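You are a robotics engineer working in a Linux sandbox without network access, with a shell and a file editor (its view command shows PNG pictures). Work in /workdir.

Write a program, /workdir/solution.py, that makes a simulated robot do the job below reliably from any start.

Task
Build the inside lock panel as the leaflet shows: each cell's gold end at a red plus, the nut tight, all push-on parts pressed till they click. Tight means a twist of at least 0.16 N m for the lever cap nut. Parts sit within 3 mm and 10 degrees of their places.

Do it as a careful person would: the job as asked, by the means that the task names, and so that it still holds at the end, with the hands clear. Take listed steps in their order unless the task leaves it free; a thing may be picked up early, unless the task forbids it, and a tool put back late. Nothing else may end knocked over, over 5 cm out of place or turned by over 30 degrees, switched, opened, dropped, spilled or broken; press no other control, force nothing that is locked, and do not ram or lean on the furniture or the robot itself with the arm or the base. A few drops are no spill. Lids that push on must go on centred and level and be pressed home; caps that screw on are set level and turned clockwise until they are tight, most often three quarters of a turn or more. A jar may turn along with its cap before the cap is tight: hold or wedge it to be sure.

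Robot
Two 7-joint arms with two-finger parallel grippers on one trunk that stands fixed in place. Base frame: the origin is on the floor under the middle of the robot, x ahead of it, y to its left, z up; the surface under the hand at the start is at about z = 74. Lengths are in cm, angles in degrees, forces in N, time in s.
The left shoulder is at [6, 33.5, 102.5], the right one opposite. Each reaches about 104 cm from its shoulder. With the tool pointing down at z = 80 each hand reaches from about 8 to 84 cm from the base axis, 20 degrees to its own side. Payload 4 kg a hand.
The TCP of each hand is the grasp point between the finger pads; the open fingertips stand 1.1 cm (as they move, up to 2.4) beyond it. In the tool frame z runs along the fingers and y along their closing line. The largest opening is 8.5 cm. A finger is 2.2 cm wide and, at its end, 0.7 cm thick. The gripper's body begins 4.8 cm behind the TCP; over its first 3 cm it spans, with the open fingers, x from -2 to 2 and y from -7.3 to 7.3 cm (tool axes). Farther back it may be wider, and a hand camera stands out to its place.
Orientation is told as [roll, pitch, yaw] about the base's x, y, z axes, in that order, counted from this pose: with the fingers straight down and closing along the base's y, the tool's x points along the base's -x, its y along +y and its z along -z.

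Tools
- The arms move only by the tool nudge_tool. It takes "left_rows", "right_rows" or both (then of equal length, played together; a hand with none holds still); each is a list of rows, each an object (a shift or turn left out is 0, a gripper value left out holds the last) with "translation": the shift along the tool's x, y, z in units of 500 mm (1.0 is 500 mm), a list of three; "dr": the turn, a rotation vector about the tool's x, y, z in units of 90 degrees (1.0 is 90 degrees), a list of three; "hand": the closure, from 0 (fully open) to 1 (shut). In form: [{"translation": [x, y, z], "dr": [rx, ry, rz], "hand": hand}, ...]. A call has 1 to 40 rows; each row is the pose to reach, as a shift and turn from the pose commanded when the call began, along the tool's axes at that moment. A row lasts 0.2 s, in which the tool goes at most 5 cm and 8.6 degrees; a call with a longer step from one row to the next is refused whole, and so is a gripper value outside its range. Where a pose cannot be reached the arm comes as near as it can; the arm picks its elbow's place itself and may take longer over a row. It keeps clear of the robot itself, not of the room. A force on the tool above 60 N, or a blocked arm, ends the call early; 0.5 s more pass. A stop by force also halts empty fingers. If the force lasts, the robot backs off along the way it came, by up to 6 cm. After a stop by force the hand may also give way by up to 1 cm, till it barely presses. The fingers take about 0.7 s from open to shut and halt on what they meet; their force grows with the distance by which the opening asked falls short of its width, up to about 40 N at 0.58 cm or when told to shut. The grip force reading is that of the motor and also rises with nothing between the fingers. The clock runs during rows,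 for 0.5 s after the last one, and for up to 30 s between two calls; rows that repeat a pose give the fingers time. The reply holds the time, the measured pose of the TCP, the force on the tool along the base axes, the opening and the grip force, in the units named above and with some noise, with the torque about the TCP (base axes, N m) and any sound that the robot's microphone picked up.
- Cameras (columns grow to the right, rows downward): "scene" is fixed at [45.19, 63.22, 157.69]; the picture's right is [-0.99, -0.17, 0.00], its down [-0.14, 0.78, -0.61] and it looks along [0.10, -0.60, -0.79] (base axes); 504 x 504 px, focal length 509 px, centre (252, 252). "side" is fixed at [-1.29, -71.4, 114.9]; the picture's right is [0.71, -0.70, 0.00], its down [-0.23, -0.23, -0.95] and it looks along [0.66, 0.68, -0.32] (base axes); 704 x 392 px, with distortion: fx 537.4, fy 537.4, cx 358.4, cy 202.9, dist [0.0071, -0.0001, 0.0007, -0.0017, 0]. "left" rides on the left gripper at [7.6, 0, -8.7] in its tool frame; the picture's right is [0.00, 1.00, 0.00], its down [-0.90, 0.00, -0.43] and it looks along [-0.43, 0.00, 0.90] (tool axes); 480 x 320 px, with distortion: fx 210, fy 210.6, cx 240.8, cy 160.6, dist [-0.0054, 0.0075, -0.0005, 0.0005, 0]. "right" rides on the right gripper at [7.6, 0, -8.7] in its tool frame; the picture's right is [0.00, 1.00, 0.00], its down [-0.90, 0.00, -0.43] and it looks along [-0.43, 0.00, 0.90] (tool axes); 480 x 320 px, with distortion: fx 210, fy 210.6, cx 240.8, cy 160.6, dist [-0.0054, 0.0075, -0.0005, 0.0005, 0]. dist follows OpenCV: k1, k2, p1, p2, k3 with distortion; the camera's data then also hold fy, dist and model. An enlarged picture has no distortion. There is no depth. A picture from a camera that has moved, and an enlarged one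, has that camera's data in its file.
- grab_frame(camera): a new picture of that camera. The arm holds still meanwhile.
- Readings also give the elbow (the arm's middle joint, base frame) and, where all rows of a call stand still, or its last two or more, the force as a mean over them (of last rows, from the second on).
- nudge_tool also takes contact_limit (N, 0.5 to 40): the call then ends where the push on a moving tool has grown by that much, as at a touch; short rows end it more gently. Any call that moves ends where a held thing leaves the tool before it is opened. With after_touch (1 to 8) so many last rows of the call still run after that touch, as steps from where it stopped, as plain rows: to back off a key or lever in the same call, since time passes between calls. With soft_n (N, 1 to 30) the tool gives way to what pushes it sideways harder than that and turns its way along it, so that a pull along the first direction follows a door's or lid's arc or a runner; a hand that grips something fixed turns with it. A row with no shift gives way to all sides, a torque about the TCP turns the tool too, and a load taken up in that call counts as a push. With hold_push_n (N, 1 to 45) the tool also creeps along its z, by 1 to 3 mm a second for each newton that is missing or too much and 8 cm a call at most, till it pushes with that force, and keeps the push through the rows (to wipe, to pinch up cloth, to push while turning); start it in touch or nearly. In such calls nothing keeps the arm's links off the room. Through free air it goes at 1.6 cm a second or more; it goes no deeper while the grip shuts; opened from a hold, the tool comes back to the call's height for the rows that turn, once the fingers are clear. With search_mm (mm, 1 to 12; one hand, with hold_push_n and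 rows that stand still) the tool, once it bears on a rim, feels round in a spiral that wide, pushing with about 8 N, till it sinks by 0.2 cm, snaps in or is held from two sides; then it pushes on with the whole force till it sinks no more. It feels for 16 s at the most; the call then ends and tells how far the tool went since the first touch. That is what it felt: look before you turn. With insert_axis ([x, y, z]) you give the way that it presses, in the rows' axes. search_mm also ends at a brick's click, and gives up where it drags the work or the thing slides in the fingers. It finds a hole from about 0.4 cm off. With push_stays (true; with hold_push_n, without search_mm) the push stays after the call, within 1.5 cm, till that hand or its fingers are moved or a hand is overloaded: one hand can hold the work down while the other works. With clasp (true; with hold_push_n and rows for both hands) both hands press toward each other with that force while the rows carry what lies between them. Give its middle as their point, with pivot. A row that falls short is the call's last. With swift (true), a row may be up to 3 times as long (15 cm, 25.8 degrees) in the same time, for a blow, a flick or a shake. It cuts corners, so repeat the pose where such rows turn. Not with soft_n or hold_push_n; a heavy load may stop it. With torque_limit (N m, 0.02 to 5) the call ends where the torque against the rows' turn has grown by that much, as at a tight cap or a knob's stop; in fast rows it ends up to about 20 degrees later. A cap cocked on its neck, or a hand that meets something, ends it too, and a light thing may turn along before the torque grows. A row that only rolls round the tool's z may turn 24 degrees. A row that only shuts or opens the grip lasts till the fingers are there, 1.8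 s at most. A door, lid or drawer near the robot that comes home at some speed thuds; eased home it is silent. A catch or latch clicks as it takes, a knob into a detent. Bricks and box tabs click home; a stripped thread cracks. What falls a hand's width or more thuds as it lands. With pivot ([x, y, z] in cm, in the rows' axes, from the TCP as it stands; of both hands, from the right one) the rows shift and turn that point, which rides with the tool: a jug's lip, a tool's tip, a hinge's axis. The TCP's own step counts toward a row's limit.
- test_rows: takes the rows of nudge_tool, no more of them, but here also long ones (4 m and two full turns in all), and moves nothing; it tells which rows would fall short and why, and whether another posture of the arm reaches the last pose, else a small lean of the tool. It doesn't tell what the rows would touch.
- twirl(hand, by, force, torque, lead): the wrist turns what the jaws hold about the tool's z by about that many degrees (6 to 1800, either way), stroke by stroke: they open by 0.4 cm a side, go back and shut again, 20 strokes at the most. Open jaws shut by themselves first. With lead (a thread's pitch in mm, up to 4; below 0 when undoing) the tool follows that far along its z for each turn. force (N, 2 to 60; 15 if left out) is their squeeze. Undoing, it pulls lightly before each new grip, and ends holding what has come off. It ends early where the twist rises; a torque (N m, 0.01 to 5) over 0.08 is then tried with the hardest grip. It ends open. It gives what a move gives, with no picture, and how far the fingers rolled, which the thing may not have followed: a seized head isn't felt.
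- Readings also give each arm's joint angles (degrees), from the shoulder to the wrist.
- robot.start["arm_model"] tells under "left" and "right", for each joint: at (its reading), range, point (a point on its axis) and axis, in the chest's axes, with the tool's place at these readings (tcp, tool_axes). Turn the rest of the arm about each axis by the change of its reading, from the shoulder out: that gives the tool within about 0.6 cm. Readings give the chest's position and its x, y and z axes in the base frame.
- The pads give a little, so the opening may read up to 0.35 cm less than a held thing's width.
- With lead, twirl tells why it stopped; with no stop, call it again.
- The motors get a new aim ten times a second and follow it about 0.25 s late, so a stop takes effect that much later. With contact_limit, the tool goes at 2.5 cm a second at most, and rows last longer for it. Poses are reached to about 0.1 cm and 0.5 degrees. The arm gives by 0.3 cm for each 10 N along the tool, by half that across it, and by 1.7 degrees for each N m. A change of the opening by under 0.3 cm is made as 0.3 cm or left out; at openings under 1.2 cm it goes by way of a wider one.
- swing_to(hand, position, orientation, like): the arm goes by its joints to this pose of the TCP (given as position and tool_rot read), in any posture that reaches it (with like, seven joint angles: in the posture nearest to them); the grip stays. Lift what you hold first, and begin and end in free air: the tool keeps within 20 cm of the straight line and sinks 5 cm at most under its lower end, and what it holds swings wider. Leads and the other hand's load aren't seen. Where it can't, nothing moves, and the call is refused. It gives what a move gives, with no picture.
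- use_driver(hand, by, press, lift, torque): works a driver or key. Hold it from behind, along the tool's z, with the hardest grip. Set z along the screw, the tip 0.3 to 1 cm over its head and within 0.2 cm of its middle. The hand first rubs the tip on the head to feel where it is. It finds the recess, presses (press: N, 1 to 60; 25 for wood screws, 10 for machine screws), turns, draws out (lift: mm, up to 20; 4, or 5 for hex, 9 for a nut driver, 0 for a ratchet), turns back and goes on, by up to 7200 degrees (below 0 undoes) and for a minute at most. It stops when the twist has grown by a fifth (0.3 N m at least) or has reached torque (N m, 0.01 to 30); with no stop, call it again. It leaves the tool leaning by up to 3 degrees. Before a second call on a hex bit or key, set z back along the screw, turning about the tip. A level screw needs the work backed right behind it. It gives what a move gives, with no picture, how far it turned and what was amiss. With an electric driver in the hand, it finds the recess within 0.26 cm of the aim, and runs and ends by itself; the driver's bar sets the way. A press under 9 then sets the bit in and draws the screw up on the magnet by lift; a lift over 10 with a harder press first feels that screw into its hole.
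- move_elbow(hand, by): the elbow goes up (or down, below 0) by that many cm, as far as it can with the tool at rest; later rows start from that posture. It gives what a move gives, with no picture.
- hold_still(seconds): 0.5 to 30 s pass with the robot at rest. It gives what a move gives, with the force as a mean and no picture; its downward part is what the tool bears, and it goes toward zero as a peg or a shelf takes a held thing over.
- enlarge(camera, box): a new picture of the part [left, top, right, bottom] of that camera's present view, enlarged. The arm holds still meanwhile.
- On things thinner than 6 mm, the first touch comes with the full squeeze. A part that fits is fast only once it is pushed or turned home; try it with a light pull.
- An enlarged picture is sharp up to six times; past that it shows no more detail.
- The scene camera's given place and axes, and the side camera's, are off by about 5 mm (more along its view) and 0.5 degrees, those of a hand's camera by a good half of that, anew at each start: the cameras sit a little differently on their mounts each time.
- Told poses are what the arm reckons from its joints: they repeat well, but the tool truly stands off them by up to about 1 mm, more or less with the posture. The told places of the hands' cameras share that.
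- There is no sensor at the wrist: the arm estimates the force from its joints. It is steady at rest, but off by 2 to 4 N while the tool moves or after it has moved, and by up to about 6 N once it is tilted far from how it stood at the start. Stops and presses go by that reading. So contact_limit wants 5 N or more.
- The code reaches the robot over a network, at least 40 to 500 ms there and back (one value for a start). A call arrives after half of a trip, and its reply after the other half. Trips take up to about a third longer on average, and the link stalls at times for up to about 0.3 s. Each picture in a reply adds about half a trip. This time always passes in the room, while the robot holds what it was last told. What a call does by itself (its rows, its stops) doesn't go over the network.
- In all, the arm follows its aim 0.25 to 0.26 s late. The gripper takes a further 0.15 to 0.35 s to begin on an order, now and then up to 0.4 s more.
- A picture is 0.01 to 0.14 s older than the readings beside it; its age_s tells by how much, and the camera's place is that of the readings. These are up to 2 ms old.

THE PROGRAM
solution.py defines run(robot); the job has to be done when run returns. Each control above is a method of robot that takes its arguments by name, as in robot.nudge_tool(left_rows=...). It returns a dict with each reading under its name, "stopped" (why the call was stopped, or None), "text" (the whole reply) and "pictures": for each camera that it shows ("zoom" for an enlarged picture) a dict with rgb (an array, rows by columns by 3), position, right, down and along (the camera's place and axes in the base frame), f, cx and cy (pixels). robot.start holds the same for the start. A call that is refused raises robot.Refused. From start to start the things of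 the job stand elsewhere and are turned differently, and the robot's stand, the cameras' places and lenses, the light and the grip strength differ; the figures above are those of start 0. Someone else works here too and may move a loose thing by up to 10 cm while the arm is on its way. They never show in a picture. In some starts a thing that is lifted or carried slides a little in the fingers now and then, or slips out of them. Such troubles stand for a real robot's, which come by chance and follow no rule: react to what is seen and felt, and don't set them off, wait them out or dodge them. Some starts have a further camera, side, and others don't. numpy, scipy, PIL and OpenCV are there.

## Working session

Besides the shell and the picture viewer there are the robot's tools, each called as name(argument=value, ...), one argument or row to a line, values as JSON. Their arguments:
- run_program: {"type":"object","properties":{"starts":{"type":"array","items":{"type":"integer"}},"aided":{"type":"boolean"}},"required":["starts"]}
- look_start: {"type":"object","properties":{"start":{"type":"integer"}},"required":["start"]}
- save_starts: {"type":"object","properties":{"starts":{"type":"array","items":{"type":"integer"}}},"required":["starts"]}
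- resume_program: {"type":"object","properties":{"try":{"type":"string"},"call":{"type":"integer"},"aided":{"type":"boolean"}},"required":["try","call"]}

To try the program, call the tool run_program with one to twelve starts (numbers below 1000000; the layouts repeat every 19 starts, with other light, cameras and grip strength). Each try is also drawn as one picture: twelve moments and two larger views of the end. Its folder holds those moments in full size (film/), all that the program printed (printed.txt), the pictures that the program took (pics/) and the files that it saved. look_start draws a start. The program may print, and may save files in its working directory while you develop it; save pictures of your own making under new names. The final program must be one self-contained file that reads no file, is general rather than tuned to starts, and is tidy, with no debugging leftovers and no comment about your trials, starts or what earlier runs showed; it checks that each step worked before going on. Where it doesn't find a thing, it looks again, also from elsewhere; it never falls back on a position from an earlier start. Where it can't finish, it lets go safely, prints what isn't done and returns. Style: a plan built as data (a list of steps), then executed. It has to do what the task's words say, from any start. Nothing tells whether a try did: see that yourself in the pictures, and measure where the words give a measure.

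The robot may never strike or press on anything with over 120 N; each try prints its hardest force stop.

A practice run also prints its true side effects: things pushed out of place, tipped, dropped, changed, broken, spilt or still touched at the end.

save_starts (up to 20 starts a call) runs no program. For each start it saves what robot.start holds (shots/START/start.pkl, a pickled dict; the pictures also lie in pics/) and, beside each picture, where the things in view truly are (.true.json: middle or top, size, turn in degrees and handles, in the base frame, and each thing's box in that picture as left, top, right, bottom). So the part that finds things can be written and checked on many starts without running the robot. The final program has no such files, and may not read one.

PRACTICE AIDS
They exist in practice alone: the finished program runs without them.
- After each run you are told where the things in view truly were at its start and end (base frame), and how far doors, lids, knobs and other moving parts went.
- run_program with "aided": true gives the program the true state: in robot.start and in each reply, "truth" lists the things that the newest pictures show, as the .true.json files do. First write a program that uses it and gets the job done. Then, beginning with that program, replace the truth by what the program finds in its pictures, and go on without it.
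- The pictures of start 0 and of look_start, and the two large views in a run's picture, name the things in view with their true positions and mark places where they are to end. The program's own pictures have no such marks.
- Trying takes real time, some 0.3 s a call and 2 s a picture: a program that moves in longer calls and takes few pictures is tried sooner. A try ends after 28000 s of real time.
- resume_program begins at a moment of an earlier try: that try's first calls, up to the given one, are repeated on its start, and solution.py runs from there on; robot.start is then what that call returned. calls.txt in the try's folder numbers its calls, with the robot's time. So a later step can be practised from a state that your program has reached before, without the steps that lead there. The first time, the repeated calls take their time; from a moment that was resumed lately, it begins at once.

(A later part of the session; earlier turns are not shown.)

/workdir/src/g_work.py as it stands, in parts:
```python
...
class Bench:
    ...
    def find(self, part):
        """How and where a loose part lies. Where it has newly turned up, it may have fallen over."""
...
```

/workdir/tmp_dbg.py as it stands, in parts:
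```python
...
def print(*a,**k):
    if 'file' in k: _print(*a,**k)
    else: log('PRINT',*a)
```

View /workdir/view/m.png

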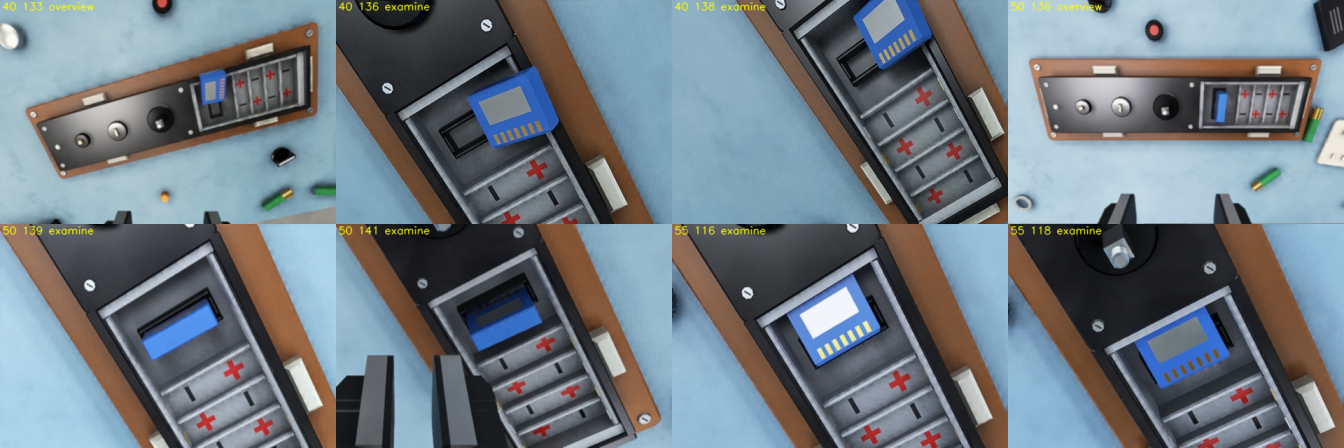

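```bash
cd /workdir && ls && wc -l src/*.py && cat mk.sh && cat debug.py && cat exp2.py
```

```text
ba0.py
ba1.py
c7.py
c8.py
cal.pkl
cal1.py
cal2.py
calv.pkl
cand0.py
ch0.py
chv.py
col0.py
collect.py
debug.py
dev.py
dims.py
ed.py
exp.py
exp2.py
fal0.py
fr0.py
harness.py
hv.py
inj.py
ins0.py
lay0.py
lg.sh
lib0.py
lib1.py
mk.sh
mont.py
n1.py
n2.py
n3.py
n4.py
nut0.py
pan.json
pan0.py
pan1.py
parts0.py
pics
pr.sh
pv.py
py
rec0.py
rt0.py
rt1.py
runs
shapes0.py
shots
show_truth.py
sm.py
solution.py
src
src_bak_025
src_bak_031
st.py
start0
sv0.py
sw0.py
t_fit.py
tmp_dbg.py
tri.py
tri2.py
tv.py
view
vw.py
  138 src/a_geometry.py
  142 src/b_parts.py
  216 src/c_fit.py
  193 src/d_arm.py
  232 src/e_chart.py
  121 src/f_route.py
  407 src/g_work.py
   50 src/h_plan.py
 1499 total
cd /workdir; cat src/[a-z]_*.py $1 > solution.py


# ================= development wrapper (not part of the final program)
import pickle, time, traceback
np.set_printoptions(precision=2, suppress=True, linewidth=200)
def v6(T): return np.r_[T[:3,3],rotvec(T)]
class D:
    f=None; link=None; views=[]; depth=0; b=None; tag=''; truth={}
def log(*a):
    if D.f is None: D.f=open('log.txt','w')
    print(f"{D.link.readings.get('time_s',0) if D.link else 0:7.1f}",'  '*D.depth+' '.join(str(x) for x in a),file=D.f,flush=True)
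_call=Link.call
def call(self,control,**a):
    D.link=self; self.n=getattr(self,'n',0)+1
    try: r=_call(self,control,**a)
    except Trouble as t: log('REFUSED',control,t); raise
    extra=[l.split(': the force on the tool changed')[0][:260] for l in r['text'].splitlines() if not l.startswith(('time_s','left_','right_','chest','stops so far')) and 'joints allow' not in l]
    opts={k:v for k,v in a.items() if not k.endswith('_rows') and k not in('like','position','orientation','hand','camera','box')}
    name=a.get('hand') or ('left' if 'left_rows' in a else 'right')
    if control in('nudge_tool','twirl','swing_to') and (extra or opts or D.tag in('press','holds_fast') or (D.tag=='pick' and 'hand' in a[name+'_rows'][0] if control=='nudge_tool' else 0)):
        p=np.array(r[name+'_position'])
        if D.b: p=p+[x for x in D.b.arms if x.name==name][0].offset-D.b.panel[:3,3]-Z*tip_length(r[name+'_grip_width'])
        log(f'#{self.n}',control[:5],name[0],opts,'tip',p,'F',r[name+'_force'],'w',r[name+'_grip_width'],extra or '')
    for t in r.get('truth',[]): D.truth[t['name'] if t['name']!='battery cell' else (t['name'],*np.round(t['centre']))]=t
    return r
Link.call=call
_picture=Arm.picture
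def picture(self,box):
    v=_picture(self,box)
    v.rec=dict(tag=D.tag,n=self.link.n,arm=self.name,told=v.told,f=v.f,centre=v.centre,rgb=v.rgb.astype(np.uint8),tool=self.pose,opening=self.opening,mount=self.mount,truth=self.link.readings.get('truth'))
    D.views.append(v.rec); D.view=v; return v
Arm.picture=picture
def wrapm(cls,name,after=None,before=None):
    f=getattr(cls,name)
    def g(self,*a,**k):
        old=D.tag; D.tag=name; t=time.process_time()
        if isinstance(self,Bench): D.b=self
        pre=before(self,*a) if before else None
        D.depth+=1
        try: r=f(self,*a,**k)
        except Trouble as e: D.depth-=1; log(name,'TROUBLE',e); D.tag=old; raise
        D.depth-=1; D.tag=old
        if after: after(self,r,pre,*a)
        return r
    setattr(cls,name,g)
def rel(T): return (inverse(D.b.panel)@T)
def note(kind,T,view=None):
    view=view or D.view; view.rec.update(kind=kind.name,P=T); return round(agreement(kind.shape,T,[view]),2)
_recognise,_triangulate=recognise,triangulate
def recognise(kind,view,spot,*a):
    T,s=_recognise(kind,view,spot,*a); note(kind,T,view); log('recognise',kind.name,f'#{view.rec["n"]}',v6(rel(T)),round(s,2)); return T,s
def triangulate(kind,T,views,*a):
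    T,s=_triangulate(kind,T,views,*a); note(kind,T,views[1]); log('triangulate',v6(rel(T)),round(s,2)); return T,s
_measure=measure
def measure(kind,T,view,*a,**k):
    P,s=_measure(kind,T,view,*a,**k)
    if D.tag=='confirm': note(kind,P,view); log('confirm',f'#{view.rec["n"]}',(P-T)[:3,3],round(s,2))
    return P,s
_refine=refine
def refine(shape,T,views,spread,frame=None,seeds=None):
    P=_refine(shape,T,views,spread,frame,seeds)
    if D.tag=='inspect':
        kind=[a.load.kind for a in D.b.arms if a.load][0]; free=_refine(shape,P,views,(.3,.3,.5,.5,4,spread[5]),frame)
        log('inspect',f'#{views[0].rec["n"]}',v6(inverse(frame)@P@inverse(T)@frame),'free',v6(inverse(frame)@free@inverse(T)@frame)[[0,2,4]],'ag',note(kind,P,views[0]),'y',round(apply(inverse(frame)@P,shape.middle)[1],2))
    if D.tag=='align':
        log('align',f'#{views[0].rec["n"]}',v6(inverse(D.b.panel@inverse(T)@frame)@P@inverse(T)@frame)[[0,1,5]],'n',len(confirmed(shape,P,views)),'ag',round(agreement(shape,P,views),2)); views[0].rec.update(panel=P,blockers=views[0].blockers,marks=shape.marks)
    return P
wrapm(Bench,'find_panel',lambda s,r,p:log('panel',v6(s.panel),s.polarity))
wrapm(Bench,'calibrate',lambda s,r,p,a:log('calibrated',a.name,v6(r),v6(a.mount)))
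_newcomer=Chart.newcomer
def newcomer(self,*a):
    r=_newcomer(self,*a); log('newcomer',f'#{D.link.n}',None if r is None else r-D.b.panel[:3,3]); return r
Chart.newcomer=newcomer
for n in('survey','look_round','examine','overview'): wrapm(Bench,n)
wrapm(Bench,'find',before=lambda s,k,*a:log('FIND',k.name,f'#{s.link.n}'))
wrapm(Route,'first_leg',lambda s,r,p,*a:log('route',r[0].name,'w',r[1].width,'fits',r[1].fits,'tilt',round(angle((r[2]@r[1].tool)[:3,2],-Z)),'cost',round(s.cost(r[0],r[1],r[2]),2),'to',v6(rel(r[3])),'last',r[4],'cpu',round(time.process_time()-p,1)),lambda *a:time.process_time())
wrapm(Builder,'pick',lambda s,r,p,a,*x:log('picked w',a.opening),lambda s,*a:log('PICK',f'#{s.link.n}'))
for n in('confirm','inspect','align'): wrapm(Builder,n)
for n in('set_down','insert','press','screw','recover','holds_fast'): wrapm(Builder,n,before=lambda s,*a,n=n:log(n.upper(),f'#{s.link.n}'))
wrapm(Builder,'fit',lambda s,r,p,st:log('DONE',st.kind.name))
_run=run
def run(robot):
    try: _run(robot)
    except Exception: log(traceback.format_exc()); print(traceback.format_exc()[-120:])
    finally: pickle.dump(dict(views=D.views,panel=D.b.panel,polarity=D.b.polarity,chart=(np.minimum(D.b.table.colour,2)*120).astype(np.uint8)),open('data.pkl','wb')); log('cpu',time.process_time())

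# fault injection: let a part go from a height with a tilted hand
FAULTS={}
_insert=Builder.insert
def insert(self,arm,step):
    todo=FAULTS.get(step.kind.name)
    if todo:
        tilt,h=todo.pop(0); spot=self.table.free_spots(5)[0]; T=None
        for yaw in sorted(range(0,360,30),key=lambda y:abs(wrap(y-arm.yaw))):
            T=tool_pose(spot[:3,3]+Z*h,yaw)@turn(Y,tilt)
            if arm.ease(T)>0.3 and self.table.clears(hand_points(arm.opening)[::1]*1,[shift(z=4)@T]): break
        self.travel(arm,T); log('INJECT DROP',step.kind.name,tilt,h); arm.grip(arm.opening+1.5); arm.grip(0)
        r=self.link.call('enlarge',camera='scene',box=[0,0,504,504])
        for t in r.get('truth',[]):
            if t['name']==step.kind.name: log('TRUTH',np.array(t['centre'])-self.panel[:3,3],'tilt',t['tilt'])
        raise Trouble('injected drop')
    return _insert(self,arm,step)
Builder.insert=insert

# fault injection: let each part go once above the panel
import zlib
_insert=Builder.insert; DROPPED=set()
def insert(self,arm,step):
    if id(step) not in DROPPED and not (step.kind is CELL and len(DROPPED) in(2,3)):
        rng=np.random.default_rng(zlib.crc32(repr((len(DROPPED),np.round(self.panel[:3,3],3).tolist())).encode())); DROPPED.add(id(step))
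        off=np.zeros(3) if rng.random()<0.45 else np.array([rng.uniform(-3,1),rng.uniform(-4,4),0]); h=step.clear+2.5+rng.uniform(0,2.5)
        T=shift(*off+h*Z)@self.panel@step.seat; T[2,3]=max(T[2,3],self.table.level+self.table.at(self.table.heights,T[:3,3])+1.6) if off.any() else T[2,3]
        self.travel(arm,T@inverse(arm.load.pose)); log('INJECT DROP',step.kind.name,off,round(h,1)); arm.grip(arm.opening+1.5); arm.grip(0)
        arm.move(shift(z=4)@arm.pose); r=self.link.call('enlarge',camera=arm.name,box=[0,0,480,320])
        ts=[t for t in r.get('truth',[]) if t['name'].endswith(step.kind.name)]
        for t in sorted(ts,key=lambda t:-t['centre'][2])[:1]: log('TRUTH',np.array(t['centre'])-self.panel[:3,3],'tilt',t['tilt'],'seat',step.seat[:3,3])
        raise Trouble('injected drop')
    DROPPED.add(id(step))
    return _insert(self,arm,step)
Builder.insert=insert
_fit=Builder.fit; _find=Bench.find
class Skip(Exception): pass
def find(self,part):
    try: return _find(self,part)
    except Trouble:
        D.miss=getattr(D,'miss',0)+1
        if D.miss>=2: raise Skip()
        raise
Bench.find=find
def fit(self,step):
    D.miss=0
    try: _fit(self,step)
    except (Skip,Trouble): D.depth=0; log('GAVE UP',step.kind.name); self.recover([])
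Builder.fit=fit
_print=print
def print(*a,**k):
    if 'file' in k: _print(*a,**k)
    else: log('PRINT',*a)
```

```bash
cd /workdir && ./py - <<'EOF'
s=open('debug.py').read()
i=s.find('\n# fault injection')
print(i,len(s))
if i>0: open('debug.py','w').write(s[:i])
EOF
tail -5 debug.py; cat src/a_geometry.py src/b_parts.py
```

```text
5478 6386
_run=run
def run(robot):
    try: _run(robot)
    except Exception: log(traceback.format_exc()); print(traceback.format_exc()[-120:])
    finally: pickle.dump(dict(views=D.views,panel=D.b.panel,polarity=D.b.polarity,chart=(np.minimum(D.b.table.colour,2)*120).astype(np.uint8)),open('data.pkl','wb')); log('cpu',time.process_time())
"""Build the inside lock panel: radio module, cells, cover, trim rings, controls, lever and nut.

Lengths are in cm, angles in degrees, forces in N. A pose is a 4 x 4 matrix.
"""
import itertools
import math
from dataclasses import dataclass, field

import cv2
import numpy as np
from scipy.spatial.transform import Rotation

X, Y, Z = np.eye(3)


class Trouble(Exception):
    """A step did not work."""


# ---------------------------------------------------------------- geometry

def turn(axis, degrees):
    T = np.eye(4)
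    T[:3, :3] = Rotation.from_rotvec(np.asarray(axis, float) * degrees, degrees=True).as_matrix()
    return T


def shift(x=0.0, y=0.0, z=0.0):
    T = np.eye(4)
    T[:3, 3] = x, y, z
    return T


def twist(v):
    """The pose of a shift v[:3] and a rotation vector v[3:]."""
    return shift(*v[:3]) @ turn(v[3:], 1.0)


def inverse(T):
    out = np.eye(4)
    out[:3, :3] = T[:3, :3].T
    out[:3, 3] = -T[:3, :3].T @ T[:3, 3]
    return out


def about(point, T):
    """The motion T, with its turn made about the point."""
    return shift(*point) @ T @ shift(*-point)


def apply(T, points):
    return np.asarray(points, float) @ T[:3, :3].T + T[:3, 3]


def rotvec(T):
    return Rotation.from_matrix(T[:3, :3]).as_rotvec(degrees=True)


def angle(a, b):
    return np.degrees(np.arctan2(np.linalg.norm(np.cross(a, b)), np.dot(a, b)))


def heading(v):
    return np.degrees(np.arctan2(v[1], v[0]))


def wrap(degrees):
    return (degrees + 180.0) % 360.0 - 180.0


def distance(A, B):
    return float(np.linalg.norm(A[:3, 3] - B[:3, 3]))


def turn_between(A, B):
    return float(np.linalg.norm(rotvec(inverse(A) @ B)))


def circle(r, z, x=0.0, y=0.0, n=36):
    a = np.arange(n) * 2 * np.pi / n
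    return np.stack([x + r * np.cos(a), y + r * np.sin(a), np.full(n, z)], 1)


def band(r, low, high):
    """The outline of the part of a drum's wall that faces x."""
    arc = np.roll(circle(r, low), 7, 0)[:15]
    return np.vstack([arc, arc[::-1] + (high - low) * Z])


def rectangle(half_x, half_y, z, x=0.0, y=0.0):
    return np.array([(x + i * half_x, y + j * half_y, z) for i, j in ((1, -1), (1, 1), (-1, 1), (-1, -1))])


def cross_mark(long, short, z, x, y):
    arm = np.array([(long, -short, 0.0), (long, short, 0.0), (short, short, 0.0)])
    return np.vstack([apply(shift(x, y, z) @ turn(Z, a), arm) for a in (0, 90, 180, 270)])


def lathe(*profile, x=0.0, y=0.0):
    """The corners of a round solid with the given (radius, height) profile."""
    return np.vstack([circle(r, z, x, y) for r, z in profile])


def stack(*loops):
    return np.vstack(loops)


def lattice(low, high, step):
    """Points that fill a box."""
    return np.array(list(itertools.product(*(np.linspace(a, b, math.ceil((b - a) / step) + 1) for a, b in zip(low, high)))))


@dataclass
class Shape:
    """What a camera sees of a thing: outlines of convex solids, and flat anticlockwise marks. The hull has no clear edges."""
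    solids: list = field(default_factory=list)
    marks: list = field(default_factory=list)
    hull: list = field(default_factory=list)

    @property
    def corners(self):
        return np.vstack(self.solids + self.marks + self.hull)

    @property
    def box(self):
        return self.corners.min(0), self.corners.max(0)

    @property
    def middle(self):
        return np.mean(self.box, axis=0)

    @property
    def size(self):
        return np.ptp(self.corners, axis=0).max()

    def laid(self, T):
        """The pose T, shifted so that the shape touches the ground with its middle over the origin."""
        return shift(*-apply(T, self.middle)[:2], -apply(T, self.corners)[:, 2].min()) @ T


# ---------------------------------------------------------------- the panel and its parts
# The panel's frame lies on the table under the middle of the shell, with y toward the lamp.
# A part's frame lies under its middle as it is fitted; a cell's lies on its axis, with x toward the gold end.

TABLE_HEIGHT, LOOSE_HEIGHT = 74.0, 2.8
SOCKET, BAY, SPINDLE, BLADE, PIN, LAMP = -5.8, -9.6, 1.2, 6.8, 11.6, 15.1
SLOTS = [-14.64 + 1.81 * i for i in range(4)]
SIGN_X, SIGN_Z = 1.3, 1.87
FRONT = turn(X, 90)
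LYING = turn(X, -90)

# Boxes (low, high) that enclose the finished panel on its board.
PANEL_BLOCKS = [((-5.6, -19.1, 0), (5.6, 19.1, 0.9)), ((-4.7, -18.0, 0), (4.7, 18.0, 2.2)),
                ((-3.6, -16.9, 0), (3.6, 16.9, 4.9)), ((-1.7, -0.5, 0), (1.7, 13.0, 8.2))]
BAY_LEDGE = rectangle(2.886, 6.465, 3.17, y=BAY)


def panel_shape(polarity):
    """The panel's clear marks, with each slot's plus on the given side of x."""
    marks = [circle(0.24, 3.57, x, y) for x in (-2.6, 2.6) for y in (-2.0, 15.8)]
    marks += [rectangle(0.43, 0.125, 4.8, y=BLADE), circle(0.22, 4.8, y=PIN), circle(0.3, 3.83, y=LAMP)]
    for side, y in zip(polarity, SLOTS):
        marks += [cross_mark(0.55, 0.15, SIGN_Z, side * SIGN_X, y), rectangle(0.125, 0.45, SIGN_Z, -side * SIGN_X, y)]
    return Shape(marks=marks)


@dataclass(eq=False)
class Kind:
    """A kind of thing.

    probes: points on it, by the colour that they have.
    period: the turn about z after which it looks the same, 0 if it is round.
    grip: how it is held for fitting: its width there, the fingertips' height, and the fingers' turn from closing along y.
    rests: the poses in which it lies on the table, each with the places that the fingers can take it by:
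        their turn, its width there, and optionally a shift to the side of their closing line.
    sure: the share of its edges that a picture must confirm.
    tipped: for a part that has fallen over, the pose that a hand rolls it to before it lets go.
    fallen: the kinds that it is when it has fallen over.
    """
    name: str
    shape: Shape
    probes: dict
    period: int
    grip: tuple = ()
    rests: list = field(default_factory=lambda: [(np.eye(4), [])])
    sure: float = 0.58
    tipped: np.ndarray = None
    fallen: list = field(default_factory=list)

    def ways_to_lie(self, step, rests=None):
        """Its rests, or the first few, with its middle over the origin and turned in steps of so many degrees."""
        centred = [shift(*-apply(rest, self.shape.middle)[:2]) @ rest for rest, _ in self.rests[:rests]]
        return [turn(Z, yaw) @ rest for rest in centred for yaw in np.arange(0, self.period or 1, step)]

    def looks(self, rests=1):
        """The poses to recognise it by."""
        return self.ways_to_lie(min(15, 60 / self.shape.size), rests)

    def twins(self, T):
        """The poses that can't be told from T."""
        return [T @ turn(Z, yaw) for yaw in range(0, 360, self.period or 20)]


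def upright(*sides):
    return [(np.eye(4), list(sides))]


def ring(name, outer, inner):
    shape = Shape(marks=[circle(outer - 0.05, 0.8), circle(inner, 0.8)])
    return Kind(name, shape, {}, 0, (2 * outer, 0.2, 90), upright((0, 2 * outer)), 0.72)


BOARD = Kind("board", Shape(marks=[rectangle(5.5, 19.0, 0.6)]),
             {"brown": [(x, y, 0.8) for x in (-4.9, 4.9) for y in (-17, -14, -4, 0, 4, 14, 17)],
              "other": rectangle(4.5, 18.3, 0.8), "table": stack(rectangle(4.5, 21.5, 0), rectangle(0, 23, 0))}, 180)
LARGE_RING = ring("large trim ring", 2.35, 1.71)
MEDIUM_RING = ring("medium trim ring", 1.85, 1.31)
SMALL_RING = ring("small trim ring", 1.5, 1.01)
NUT = Kind("lever cap nut", Shape(marks=[circle(1.24, 1.4)]), {}, 0, (2.6, 0.3, 90), upright((0, 2.6)), 0.48)
LENS = Kind("lamp lens", Shape([lathe((0.69, 0), (0.69, 1.1), (0.55, 1.3))], [circle(0.55, 1.3), circle(0.34, 0)[::-1]]),
            {"orange": circle(0.3, 1.0, n=4)}, 0, (1.4, 0.3, 90), upright((0, 1.4)))
BUTTON = Kind("privacy button", Shape([lathe((1.11, 0), (1.11, 1.49), (0.95, 1.6))], [circle(0.51, 1.61), circle(0.3, 0)[::-1]]),
              {"red": circle(0.2, 1.6, n=4)}, 0, (2.3, 0.4, 90), upright((0, 2.3)), 0.5)
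TURN_PIECE = Kind(
    "turn piece",
    Shape([lathe((1.37, 0), (1.37, 0.62)), stack(rectangle(1.33, 0.38, 0.7), rectangle(1.33, 0.38, 2.03))],
          [rectangle(1.12, 0.1, 2.11), rectangle(0.48, 0.15, 0)[::-1]]),
    {"other": rectangle(0.3, 0.8, 0.7)}, 180, (0.85, 0.95, 0), upright((0, 2.8), (45, 2.8), (90, 2.8), (135, 2.8)), 0.66)
LEVER = Kind(
    "paddle lever",
    Shape([lathe((1.58, 0), (1.58, 2.32)),
           stack(rectangle(4.62, 1.17, 1.53, x=-5.62), rectangle(4.62, 1.17, 2.29, x=-5.62)),
           stack(rectangle(0.5, 1.17, 0.08, x=-9.73), rectangle(0.5, 1.17, 1.6, x=-9.73))],
          [rectangle(0.43, 0.43, 2.4)]),
    {"other": [(x, 0, 2.3) for x in (1, -1.5, -3.5, -5.5, -7.5, -9.5)]}, 360, (3.2, 0.5, 0),
    upright((0, 3.2), (0, 2.35, -4.5)))
COVER = Kind(
    "cell bay cover",
    Shape([stack(rectangle(2.89, 6.39, 0), rectangle(2.89, 6.39, 1.19))],
          [rectangle(1.31, 0.09, 1.3, y=side * y) for side in (1, -1) for y in (4.71, 5.11, 5.51)]),
    {"dark": stack(rectangle(2.2, 5.6, 1.3), rectangle(2.2, 2.0, 1.3))}, 180, (5.8, 0.45, 90),
    upright((90, 5.8), (90, 5.8, 4.0)))
MODULE = Kind(
    "radio module",
    Shape([stack(rectangle(1.7, 0.5, 0.02), rectangle(1.7, 0.5, 2.79))],
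          [apply(FRONT, rectangle(1.2, 0.61, 0.5, y=1.8))]
          + [apply(FRONT, rectangle(0.1, 0.25, 0.5, x=0.4 * k, y=0.45)) for k in range(-3, 4)]),
    {"blue": [(x, -0.2, z) for x in (-1.45, 1.45) for z in (1.0, 2.5)]}, 360, (1.0, 1.6, 0),
    [(shift(z=0.5) @ LYING @ shift(z=-1.4), [(90, 3.4), (0, 2.8)]), (np.eye(4), [(0, 1.0), (90, 3.4)])])
CELL = Kind(
    "cell", Shape([apply(turn(Y, 90), lathe((0.65, -2.45), (0.7, -2.4), (0.7, 2.4), (0.65, 2.45)))]),
    {"green": lattice((-2, -0.4, 0.6), (-1.2, 0.4, 0.6), 0.4), "gold": lattice((1.2, -0.4, 0.6), (2, 0.4, 0.6), 0.4)}, 360,
    (1.42, -0.3, 0), [(shift(z=0.71), [(0, 1.42), (90, 5.0)])])


def may_fall(kind, how, turned, roll, colour, shape=None, sure=0.46):
    """Add a way in which a part may lie after a fall. Rolling it about the table's y brings it nearer to upright."""
    shape = shape or kind.shape
    rest = shape.laid(turned)
    length, width, height = np.ptp(apply(rest, shape.corners), axis=0)
    probes = {colour: apply(inverse(rest), circle(0.45, 0.88 * height, n=8))} if colour else {}
    period = kind.period if turned[2, 2] < -0.99 else 360
    kind.fallen.append(Kind(f"{kind.name} {how}", shape, probes, period, (), [(rest, [(0, width), (90, length)])],
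                            sure, shape.laid(turn(Y, roll) @ turned)))


ON_SIDE, ON_TOP = turn(Y, -90), turn(Y, 180)
NUT_HULL = [lathe((0.92, 0), (1.31, 0.3), (1.31, 1.4))]
NUT_SIDE = Shape(marks=[band(1.32, 0.3, 1.4), band(0.92, 0, 0.01)], hull=NUT_HULL)
NUT_UNDERSIDE = Shape(marks=[circle(r, z)[::-1] for r, z in ((0.33, 0), (0.92, 0), (1.27, 0.33))], hull=NUT_HULL)
may_fall(LENS, "on its side", ON_SIDE, 75, "orange")
may_fall(LENS, "upside down", ON_TOP, 75, "orange")
may_fall(BUTTON, "on its side", ON_SIDE, 75, "other")
may_fall(BUTTON, "upside down", ON_TOP, 75, "other", sure=0.35)
may_fall(NUT, "on its side", ON_SIDE, 75, None, NUT_SIDE, 0.68)
may_fall(NUT, "upside down", ON_TOP, 90, None, NUT_UNDERSIDE, 0.62)
may_fall(TURN_PIECE, "on its side", turn(Y, -122) @ turn(Z, 90), 90, "other")
may_fall(TURN_PIECE, "on its end", ON_SIDE, 75, "other")
may_fall(MODULE, "on a long edge", turn(Z, 90), 90, "blue", Shape(MODULE.shape.solids))
may_fall(MODULE, "on a short edge", turn(X, 90) @ turn(Z, 90), 90, "blue", Shape(MODULE.shape.solids))
```

```bash
cd /workdir && cat src/c_fit.py src/d_arm.py
```

```text
# ---------------------------------------------------------------- fitting shapes to pictures

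class View:
    """An undistorted picture with its camera, and the boxes (pose, low, high) that hide things in it."""

    def __init__(self, picture, mount, blockers=(), offset=0.0):
        axes = np.stack([picture["right"], picture["down"], picture["along"]], 1)
        self.told = shift(*np.add(picture["position"], offset))
        self.told[:3, :3] = Rotation.from_matrix(axes).as_matrix()
        self.pose = self.told @ mount
        self.f = picture["f"]
        self.centre = np.array([picture["cx"], picture["cy"]]) - 0.5
        self.rgb = np.ascontiguousarray(picture["rgb"]).astype(np.float32)
        self.soft = cv2.GaussianBlur(self.rgb, (0, 0), 0.9)
        self.blockers = list(blockers)

    @property
    def eye(self):
        return self.pose[:3, 3]

    def project(self, points, pose=None):
        local = apply(inverse(self.pose if pose is None else pose), points)
        return self.centre + self.f * local[..., :2] / np.maximum(local[..., 2:], 1e-3)

    def scale(self, point):
        """Pixels for each cm at this point."""
        return self.f / max(apply(inverse(self.pose), point)[2], 1e-3)

    def colours(self, uv):
        uv = np.asarray(uv, np.float32)
        return cv2.remap(self.soft, uv[..., 0], uv[..., 1], cv2.INTER_LINEAR, borderMode=cv2.BORDER_REPLICATE)

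    def shows(self, points, border=3):
        uv = self.project(points)
        seen = np.all((uv >= border) & (uv < np.array(self.rgb.shape[1::-1]) - border - 1), axis=-1)
        for T, low, high in self.blockers:
            eye = apply(inverse(T), self.eye)
            ray = apply(inverse(T), points) - eye
            ray[np.abs(ray) < 1e-9] = 1e-9
            a, b = (np.asarray(low) - eye) / ray, (np.asarray(high) - eye) / ray
            enter, leave = np.minimum(a, b).max(-1), np.maximum(a, b).min(-1)
            seen &= (enter > leave) | (enter > 1.0) | (leave < 0.0)
        return seen


def along_loop(loop, step):
    """Evenly spaced points on a closed polygon, and its direction at them."""
    edges = np.roll(loop, -1, 0) - loop
    lengths = np.linalg.norm(edges, axis=1) + 1e-9
    ends = np.cumsum(lengths)
    n = max(8, int(ends[-1] / step))
    s = (np.arange(n) + 0.5) * ends[-1] / n
    i = np.searchsorted(ends, s)
    directions = edges[i] / lengths[i, None]
    return loop[i] + directions * (s - ends[i] + lengths[i])[:, None], directions


def edges_of(shape, T, view):
    """The shape's visible edge points: in its own frame, in the picture, and their normals there."""
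    step = 5.0 / view.scale(T[:3, 3])
    eye = apply(inverse(T), view.eye)
    hulls, samples = [], []
    for solid in shape.solids:
        uv = view.project(apply(T, solid)).astype(np.float32)
        order = cv2.convexHull(uv, returnPoints=False).ravel()
        hulls.append(uv[order])
        samples.append(along_loop(solid[order], step))
    for i, (points, directions) in enumerate(samples):
        uv = view.project(apply(T, points))
        outer = np.ones(len(points), bool)
        for hull in hulls[:i] + hulls[i + 1:]:
            side = np.roll(hull, -1, 0) - hull
            to = uv[:, None] - hull
            outer &= np.any(side[:, 0] * to[..., 1] - side[:, 1] * to[..., 0] < 0, axis=1)
        samples[i] = points[outer], directions[outer]
    for mark in shape.marks:
        if angle(np.cross(mark, np.roll(mark, -1, 0)).sum(0), eye - mark[0]) < 80:
            samples.append(along_loop(mark, step))
    points = np.vstack([np.zeros((0, 3))] + [p for p, _ in samples])
    directions = np.vstack([np.zeros((0, 3))] + [d for _, d in samples])
    seen = view.shows(apply(T, points))
    points, directions = points[seen], directions[seen]
    uv = view.project(apply(T, points))
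    tangent = view.project(apply(T, points + 0.01 * directions)) - uv
    tangent /= np.linalg.norm(tangent, axis=1, keepdims=True) + 1e-12
    return points, uv, tangent[:, ::-1] * (1, -1)


def match_edges(shape, T, view, reach):
    """For each edge point, the picture's best edge within `reach` pixels along the normal."""
    points, uv, normals = edges_of(shape, T, view)
    if not len(points):
        return points, uv, normals, np.zeros(0), np.zeros(0)
    s = np.arange(-reach - 1.5, reach + 1.6, 0.5)
    profile = view.colours(uv[:, None] + s[:, None] * normals[:, None])
    slope = np.linalg.norm(profile[:, 4:] - profile[:, :-4], axis=2) / 2
    s = s[2:-2]
    peak = (slope[:, 1:-1] >= slope[:, :-2]) & (slope[:, 1:-1] > slope[:, 2:])
    worth = peak * np.sqrt(slope[:, 1:-1]) * np.exp(-0.5 * (s[1:-1] / (0.8 * reach)) ** 2)
    i, rows = worth.argmax(1) + 1, np.arange(len(points))
    before, top, after = slope[rows, i - 1], slope[rows, i], slope[rows, i + 1]
    offset = s[i] + 0.25 * np.clip((before - after) / np.minimum(before - 2 * top + after, -1e-6), -1, 1)
    weight = peak[rows, i - 1] * np.clip((top - 2.5) / 8.0, 0.0, 1.0)
    return points, uv + offset[:, None] * normals, normals, weight, offset


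def confirmed(shape, T, views):
    """For each visible edge point of the shape, whether its picture has an edge there."""
    good = []
    for view in views:
        *_, weight, offset = match_edges(shape, T, view, 3.0)
        good.append((weight > 0.2) & (np.abs(offset) < max(1.2, 0.03 * view.scale(T[:3, 3]))))
    return np.concatenate(good)


def agreement(shape, T, views):
    good = confirmed(shape, T, views)
    return float(good.sum() / max(len(good), 25))


def adjust(shape, views, arrange, spread, seeds=None):
    """The values v, each near 0 within its spread, for which the poses arrange(v, view) fit the pictures best."""
    spread = np.asarray(spread, float)
    free, v = np.flatnonzero(spread), np.zeros(len(spread))
    for round_, reach in enumerate((6, 6, 4, 3, 2.5, 2.5)):
        normal_matrix = np.diag(1.0 / spread[free] ** 2)
        gradient = -v[free] / spread[free] ** 2
        for i, view in enumerate(views):
            now = arrange(v, view)
            near = seeds[i] if seeds and round_ == 0 else now
            points, found, normals, weight, offset = match_edges(shape, near, view, reach)
            base = view.project(apply(now, points))
            moved = [view.project(apply(arrange(v + 0.01 * np.eye(len(v))[k], view), points)) for k in free]
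            J = np.stack([((m - base) * normals).sum(1) / 0.01 for m in moved], 1)
            weight = weight / (1.0 + (offset / (0.45 * reach)) ** 2) ** 2 / 4.0
            normal_matrix += J.T @ (J * weight[:, None])
            gradient += J.T @ (weight * ((found - base) * normals).sum(1))
        v[free] += np.linalg.solve(normal_matrix, gradient)
    return v


def refine(shape, T, views, spread, frame=None, seeds=None):
    """Fit the pose to the pictures' edges. `spread` is the doubt in the six freedoms of `frame`."""
    frame = shift(*T[:3, 3]) if frame is None else frame
    local = inverse(frame) @ T
    return frame @ twist(adjust(shape, views, lambda v, _: frame @ twist(v) @ local, spread, seeds)) @ local


def calibrate(shape, T, views):
    """From views of a fixed thing: its pose, how the camera sits off its told place, and how well each view confirms that.

    A single view may mislead, so every three views make a proposal, and the one that most views confirm is refined.
    """
    def arrange(v, view):
        return view.pose @ inverse(view.told @ twist(v[6:])) @ T @ twist(v[:6])

    def fit(seeded):
        some, seeds = zip(*seeded)
        return adjust(shape, some, arrange, (1, 1, 1, 0.1, 0.1, 2) + (0.4,) * 6, seeds)

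    def shares(v):
        return [agreement(shape, arrange(v, view), [view]) for view in views]

    guesses = [shift(z=z) @ about(T[:3, 3], turn(Z, yaw)) @ T for z in (-0.8, 0, 0.8) for yaw in (-2, 0, 2)]
    seeded = [(view, search(shape, guesses, view, 1.5)[0]) for view in views]
    v = max(map(fit, itertools.combinations(seeded, 3)), key=lambda v: sum(shares(v)))
    v = fit((view, arrange(v, view)) for view in views)
    return T @ twist(v[:6]), twist(v[6:]), shares(v)


def edge_maps(view, shrink):
    """Edge strength for twelve directions, in a shrunken picture."""
    small = cv2.resize(view.soft, None, fx=1 / shrink, fy=1 / shrink, interpolation=cv2.INTER_AREA)
    gx, gy = cv2.Sobel(small, -1, 1, 0) / 8, cv2.Sobel(small, -1, 0, 1) / 8
    size = np.sqrt((gx ** 2 + gy ** 2).sum(2)) + 1e-6
    maps = []
    for a in (np.arange(12) * np.pi / 12).tolist():
        across = np.linalg.norm(gx * math.cos(a) + gy * math.sin(a), axis=2)
        maps.append((across / size) ** 6 * size / (size + 10.0))
    return np.array(maps)


def direction_bins(normals):
    return np.round(np.arctan2(normals[:, 1], normals[:, 0]) * 12 / np.pi).astype(int) % 12


def slid_sum(maps, uv, reach):
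    """The sum of each map at its spot, for all shifts of the spots by up to reach = (columns, rows)."""
    size = 2 * np.asarray(reach) + 1
    total = np.zeros(size[::-1], np.float32)
    for values, corner in zip(maps, np.round(uv).astype(int) - reach):
        low, high = np.maximum(corner, 0), np.minimum(corner + size, values.shape[::-1])
        if np.all(high > low):
            (a, b), (c, d) = low - corner, high - corner
            total[b:d, a:c] += values[low[1]:high[1], low[0]:high[0]]
    return total


def search(shape, guesses, view, span, axes=(X, Y)):
    """Slide each guess by up to `span` along two axes; the poses, best first."""
    maps = edge_maps(view, 2)
    r = int(np.ceil(span * view.scale(guesses[0][:3, 3]) / 2))
    results = []
    for T in guesses:
        points, uv, normals = edges_of(shape, T, view)
        if len(points) < 8:
            results.append((0.0, T))
            continue
        score = slid_sum([maps[b] for b in direction_bins(normals)], uv / 2 - 0.25, (r, r))
        row, col = np.unravel_index(score.argmax(), score.shape)
        middle = apply(T, points.mean(0))
        J = np.stack([view.project(middle + a * 0.1) - view.project(middle) for a in axes], 1) / 0.1
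        step = np.linalg.solve(J, 2 * np.array([col - r, row - r])) @ np.array(axes)
        results.append((score.max() / (len(points) + 20), shift(*step) @ T))
    return [T for _, T in sorted(results, key=lambda result: -result[0])]

# ---------------------------------------------------------------- the arms

DOWN = turn(Y, 180)
EYE = np.array([7.6, 0.0, -8.7])
CAMERA = shift(*EYE) @ turn(Y, -25.5) @ turn(Z, 90)
SIGHT = turn(Y, -10)[:3, 2]
FULL_OPENING = 8.5


def tip_length(opening):
    """How far the fingertips stand beyond the TCP."""
    return float(np.interp(opening, (0, 1.5, 3, 4.5, 6, 7.25, 8.5), (2.39, 2.41, 2.34, 2.16, 1.88, 1.54, 1.09)))


def finger_boxes(opening):
    """Boxes (low, high) in the tool frame that enclose the fingers and their links."""
    tip, gap = tip_length(opening), opening / 2
    right = [((-1.15, gap - 0.03, tip - 3.9), (1.15, gap + 0.8, tip + 0.05)),
             ((-0.85, gap + 0.6, tip - 3.9), (0.85, gap + 1.55, tip - 0.5)),
             ((-2.0, min(gap, 2.0), -9.0), (2.0, 7.3, tip - 3.6))]
    return right + [((lo[0], -hi[1], lo[2]), (hi[0], -lo[1], hi[2])) for lo, hi in right]


def hand_points(opening):
    """Points in the tool frame that fill the fingers, the camera and the wrist."""
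    boxes = finger_boxes(opening) + [((2, -3, -14), (10.5, 3, -6.7)), ((-4.5, -4.5, -27), (4.5, 4.5, -9))]
    return np.vstack([lattice(low, high, min(np.subtract(high, low).min(), 4.5) / 1.5) for low, high in boxes])


def tool_pose(position, yaw, lean=(0.0, 0.0, 0.0)):
    return shift(*position) @ turn(lean, 1.0) @ turn(Z, yaw) @ DOWN


class Link:
    """The robot, and its newest readings."""

    def __init__(self, robot):
        self.robot, self.readings, self.clicked = robot, robot.start, False

    def call(self, control, **arguments):
        try:
            reply = getattr(self.robot, control)(**arguments)
        except self.robot.Refused as refusal:
            raise Trouble(f"{control} was refused: {refusal}") from None
        if "time_s" in reply:
            self.readings = reply
        heard = " ".join(line for line in reply["text"].splitlines() if line.startswith("heard"))
        self.clicked |= "snap" in heard or "click" in heard
        return reply


class Arm:
    def __init__(self, link, name):
        self.link, self.name = link, name
        self.side = 1 if name == "left" else -1
        start = link.robot.start
        model = start["arm_model"][name]
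        shoulder, elbow, wrist = (np.array(model["point"][i]) for i in (1, 3, 5))
        self.shoulder = np.array(start["chest position"]) + shoulder @ np.array(start["chest axes"])
        self.upper, self.fore = np.linalg.norm(elbow - shoulder), np.linalg.norm(wrist - elbow)
        self.hand = np.linalg.norm(model["tcp"] - wrist)
        self.rest = tool_pose((32, self.side * 52, 104), self.side * 110)
        self.mount, self.offset = np.eye(4), np.zeros(3)
        self.load = None

    def reading(self, what):
        return self.link.readings[f"{self.name}_{what}"]

    @property
    def pose(self):
        roll, pitch, yaw = self.reading("tool_rot")
        return shift(*self.offset + self.reading("position")) @ turn(Z, yaw) @ turn(Y, pitch) @ turn(X, roll) @ DOWN

    @property
    def yaw(self):
        return heading((self.pose @ DOWN)[:3, 0])

    @property
    def opening(self):
        return self.reading("grip_width")

    def posture(self, T):
        """The spare reach at this pose, and the joint angles that take it with the elbow up."""
        z = T[:3, 2]
        line = T[:3, 3] - self.hand * z - self.shoulder
        span = np.linalg.norm(line)
        line /= span
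        up = Z - line[2] * line
        ahead = min((span ** 2 + self.upper ** 2 - self.fore ** 2) / (2 * span), self.upper)
        upper = ahead * line + np.sqrt(self.upper ** 2 - ahead ** 2) * up / np.linalg.norm(up)
        fore = (span * line - upper) / self.fore
        hinge = np.array([-line[1], line[0], 0.0]) / np.hypot(line[0], line[1])
        lift = heading((upper[2], np.cross(Z, upper) @ hinge))
        swivel = heading((z @ np.cross(hinge, fore), z @ hinge))
        joints = (-self.side * heading(line), lift, 0.0, angle(upper, fore),
                  self.side * swivel, angle(fore, z), -self.side * heading(fore @ T[:3, :3]))
        return min(self.upper + self.fore - span, span - 27.0), joints

    def arc(self, start, goal):
        """Poses on the way that the joints take from one pose to another."""
        for base, lift, _, elbow, swivel, bend, roll in np.linspace(self.posture(start)[1], self.posture(goal)[1], 25):
            yield (shift(*self.shoulder) @ turn(Z, -self.side * base) @ turn(Y, lift) @ shift(z=self.upper)
                   @ turn(Y, elbow) @ shift(z=self.fore) @ turn(Z, self.side * swivel) @ turn(Y, bend)
                   @ turn(Z, 180 + self.side * roll) @ shift(z=self.hand))

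    def ease(self, T):
        """How well the arm can take this pose: above 0 it can, and 1 is at ease."""
        spare, (*_, swivel, bend, roll) = self.posture(T)
        off_trunk = apply(T, -self.hand * Z)[0] - 20.0
        return min((spare - 1.0) / 5.0, off_trunk / 6.0, (111.0 - bend) / 12.0, (bend - 15.0) / 15.0,
                   (160.0 - max(abs(swivel), abs(roll))) / 30.0, (30.0 + self.side * T[1, 3]) / 12.0, 1.0)

    def raised(self, T, height):
        """The pose lifted to at least this height, and drawn in where that is out of reach."""
        T = shift(z=max(0.0, height - T[2, 3])) @ T
        while self.posture(T)[0] < 0.8 and np.linalg.norm((T[:3, 3] - self.shoulder)[:2]) > 50:
            T = shift(*0.3 * np.cross(self.outward(T[:3, 3]), Z)) @ T
        return T

    def outward(self, point):
        """The axis about which the tool leans to point away from the shoulder."""
        return turn(Z, heading(point - self.shoulder) - 90)[:3, 0]

    def viewpoints(self, target, span, yaws, lean=(0.0, 0.0, 0.0)):
        """Poses within reach from which the camera sees the target `span` away, the most upright first."""
        for extra in (0, 8, 16, 24, 32):
            for yaw in yaws:
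                T = tool_pose((0, 0, 0), yaw, lean + extra * self.outward(target))
                T = shift(*(target - apply(T, EYE + span * SIGHT))) @ T
                if self.ease(T) > 0.15:
                    yield T

    def line(self, goal, step):
        """Poses on the straight way to the goal."""
        start = self.pose
        swing = rotvec(inverse(start) @ goal)
        n = max(1, int(np.ceil(max(distance(start, goal) / step, np.linalg.norm(swing) / 7.0))))
        return [shift(*t * (goal - start)[:3, 3]) @ start @ turn(swing, t) for t in np.arange(1, n + 1) / n]

    def rows(self, poses):
        steps = [inverse(self.pose) @ T for T in poses]
        return [{"translation": (S[:3, 3] / 50).tolist(), "dr": (rotvec(S) / 90).tolist()} for S in steps]

    def nudge(self, rows, **options):
        return self.link.call("nudge_tool", **{f"{self.name}_rows": rows}, **options)

    def move(self, goal, step=3.5, **options):
        """Go straight to the goal; tells why the move was stopped, or None."""
        poses = self.line(goal, max(step, distance(self.pose, goal) / 38))
        return self.nudge(self.rows(poses + poses[-1:]), **options)["stopped"]

    def settle(self, goal):
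        """Take up what is left of the way to the goal."""
        for _ in range(3):
            if distance(self.pose, goal) < 0.03 and turn_between(self.pose, goal) < 0.3:
                return
            if self.move(goal):
                raise Trouble("the hand was stopped on its way")

    def push(self, force, **options):
        return self.nudge([{}] * 6, hold_push_n=force, **options)

    def swing(self, goal, splits=2):
        """Go to the goal by the joints, in halves where the robot finds the whole way too curved."""
        orientation = Rotation.from_matrix((goal @ DOWN)[:3, :3]).as_euler("xyz", degrees=True)
        try:
            return self.link.call("swing_to", hand=self.name, position=(goal[:3, 3] - self.offset).tolist(),
                                  orientation=orientation.tolist(), like=list(map(float, self.posture(goal)[1])))["stopped"]
        except Trouble:
            if not splits:
                raise
        way = list(self.arc(self.pose, goal))
        return self.swing(way[len(way) // 2], splits - 1) or self.swing(goal, splits - 1)

    def grip(self, opening):
        self.nudge([{"hand": float(np.clip(1 - opening / FULL_OPENING, 0, 1))}] * 2)

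    def picture(self, box):
        picture = self.link.call("enlarge", camera=self.name, box=[int(v) for v in box])["pictures"]["zoom"]
        return View(picture, self.mount, [(self.pose, *b) for b in finger_boxes(self.opening)], self.offset)

    def look(self, points, margin=0.8):
        """An enlarged picture that shows these points with a margin round them."""
        full = self.link.robot.start["pictures"][self.name]
        local = apply(inverse(self.pose @ CAMERA), np.atleast_2d(points))
        uv = np.array([full["cx"], full["cy"]]) + full["f"] * local[:, :2] / np.maximum(local[:, 2:], 1.0)
        frame = np.array(full["rgb"].shape[1::-1], float)
        need = np.ptp(uv, axis=0) + 2 * margin * full["f"] / max(local[:, 2].min(), 1.0)
        size = frame * np.clip((need / frame).max(), 1 / 6, 1)
        corner = np.clip((uv.min(0) + uv.max(0) - size) / 2, 0, frame - size)
        return self.picture(np.round([*corner, *(corner + size)]))
```

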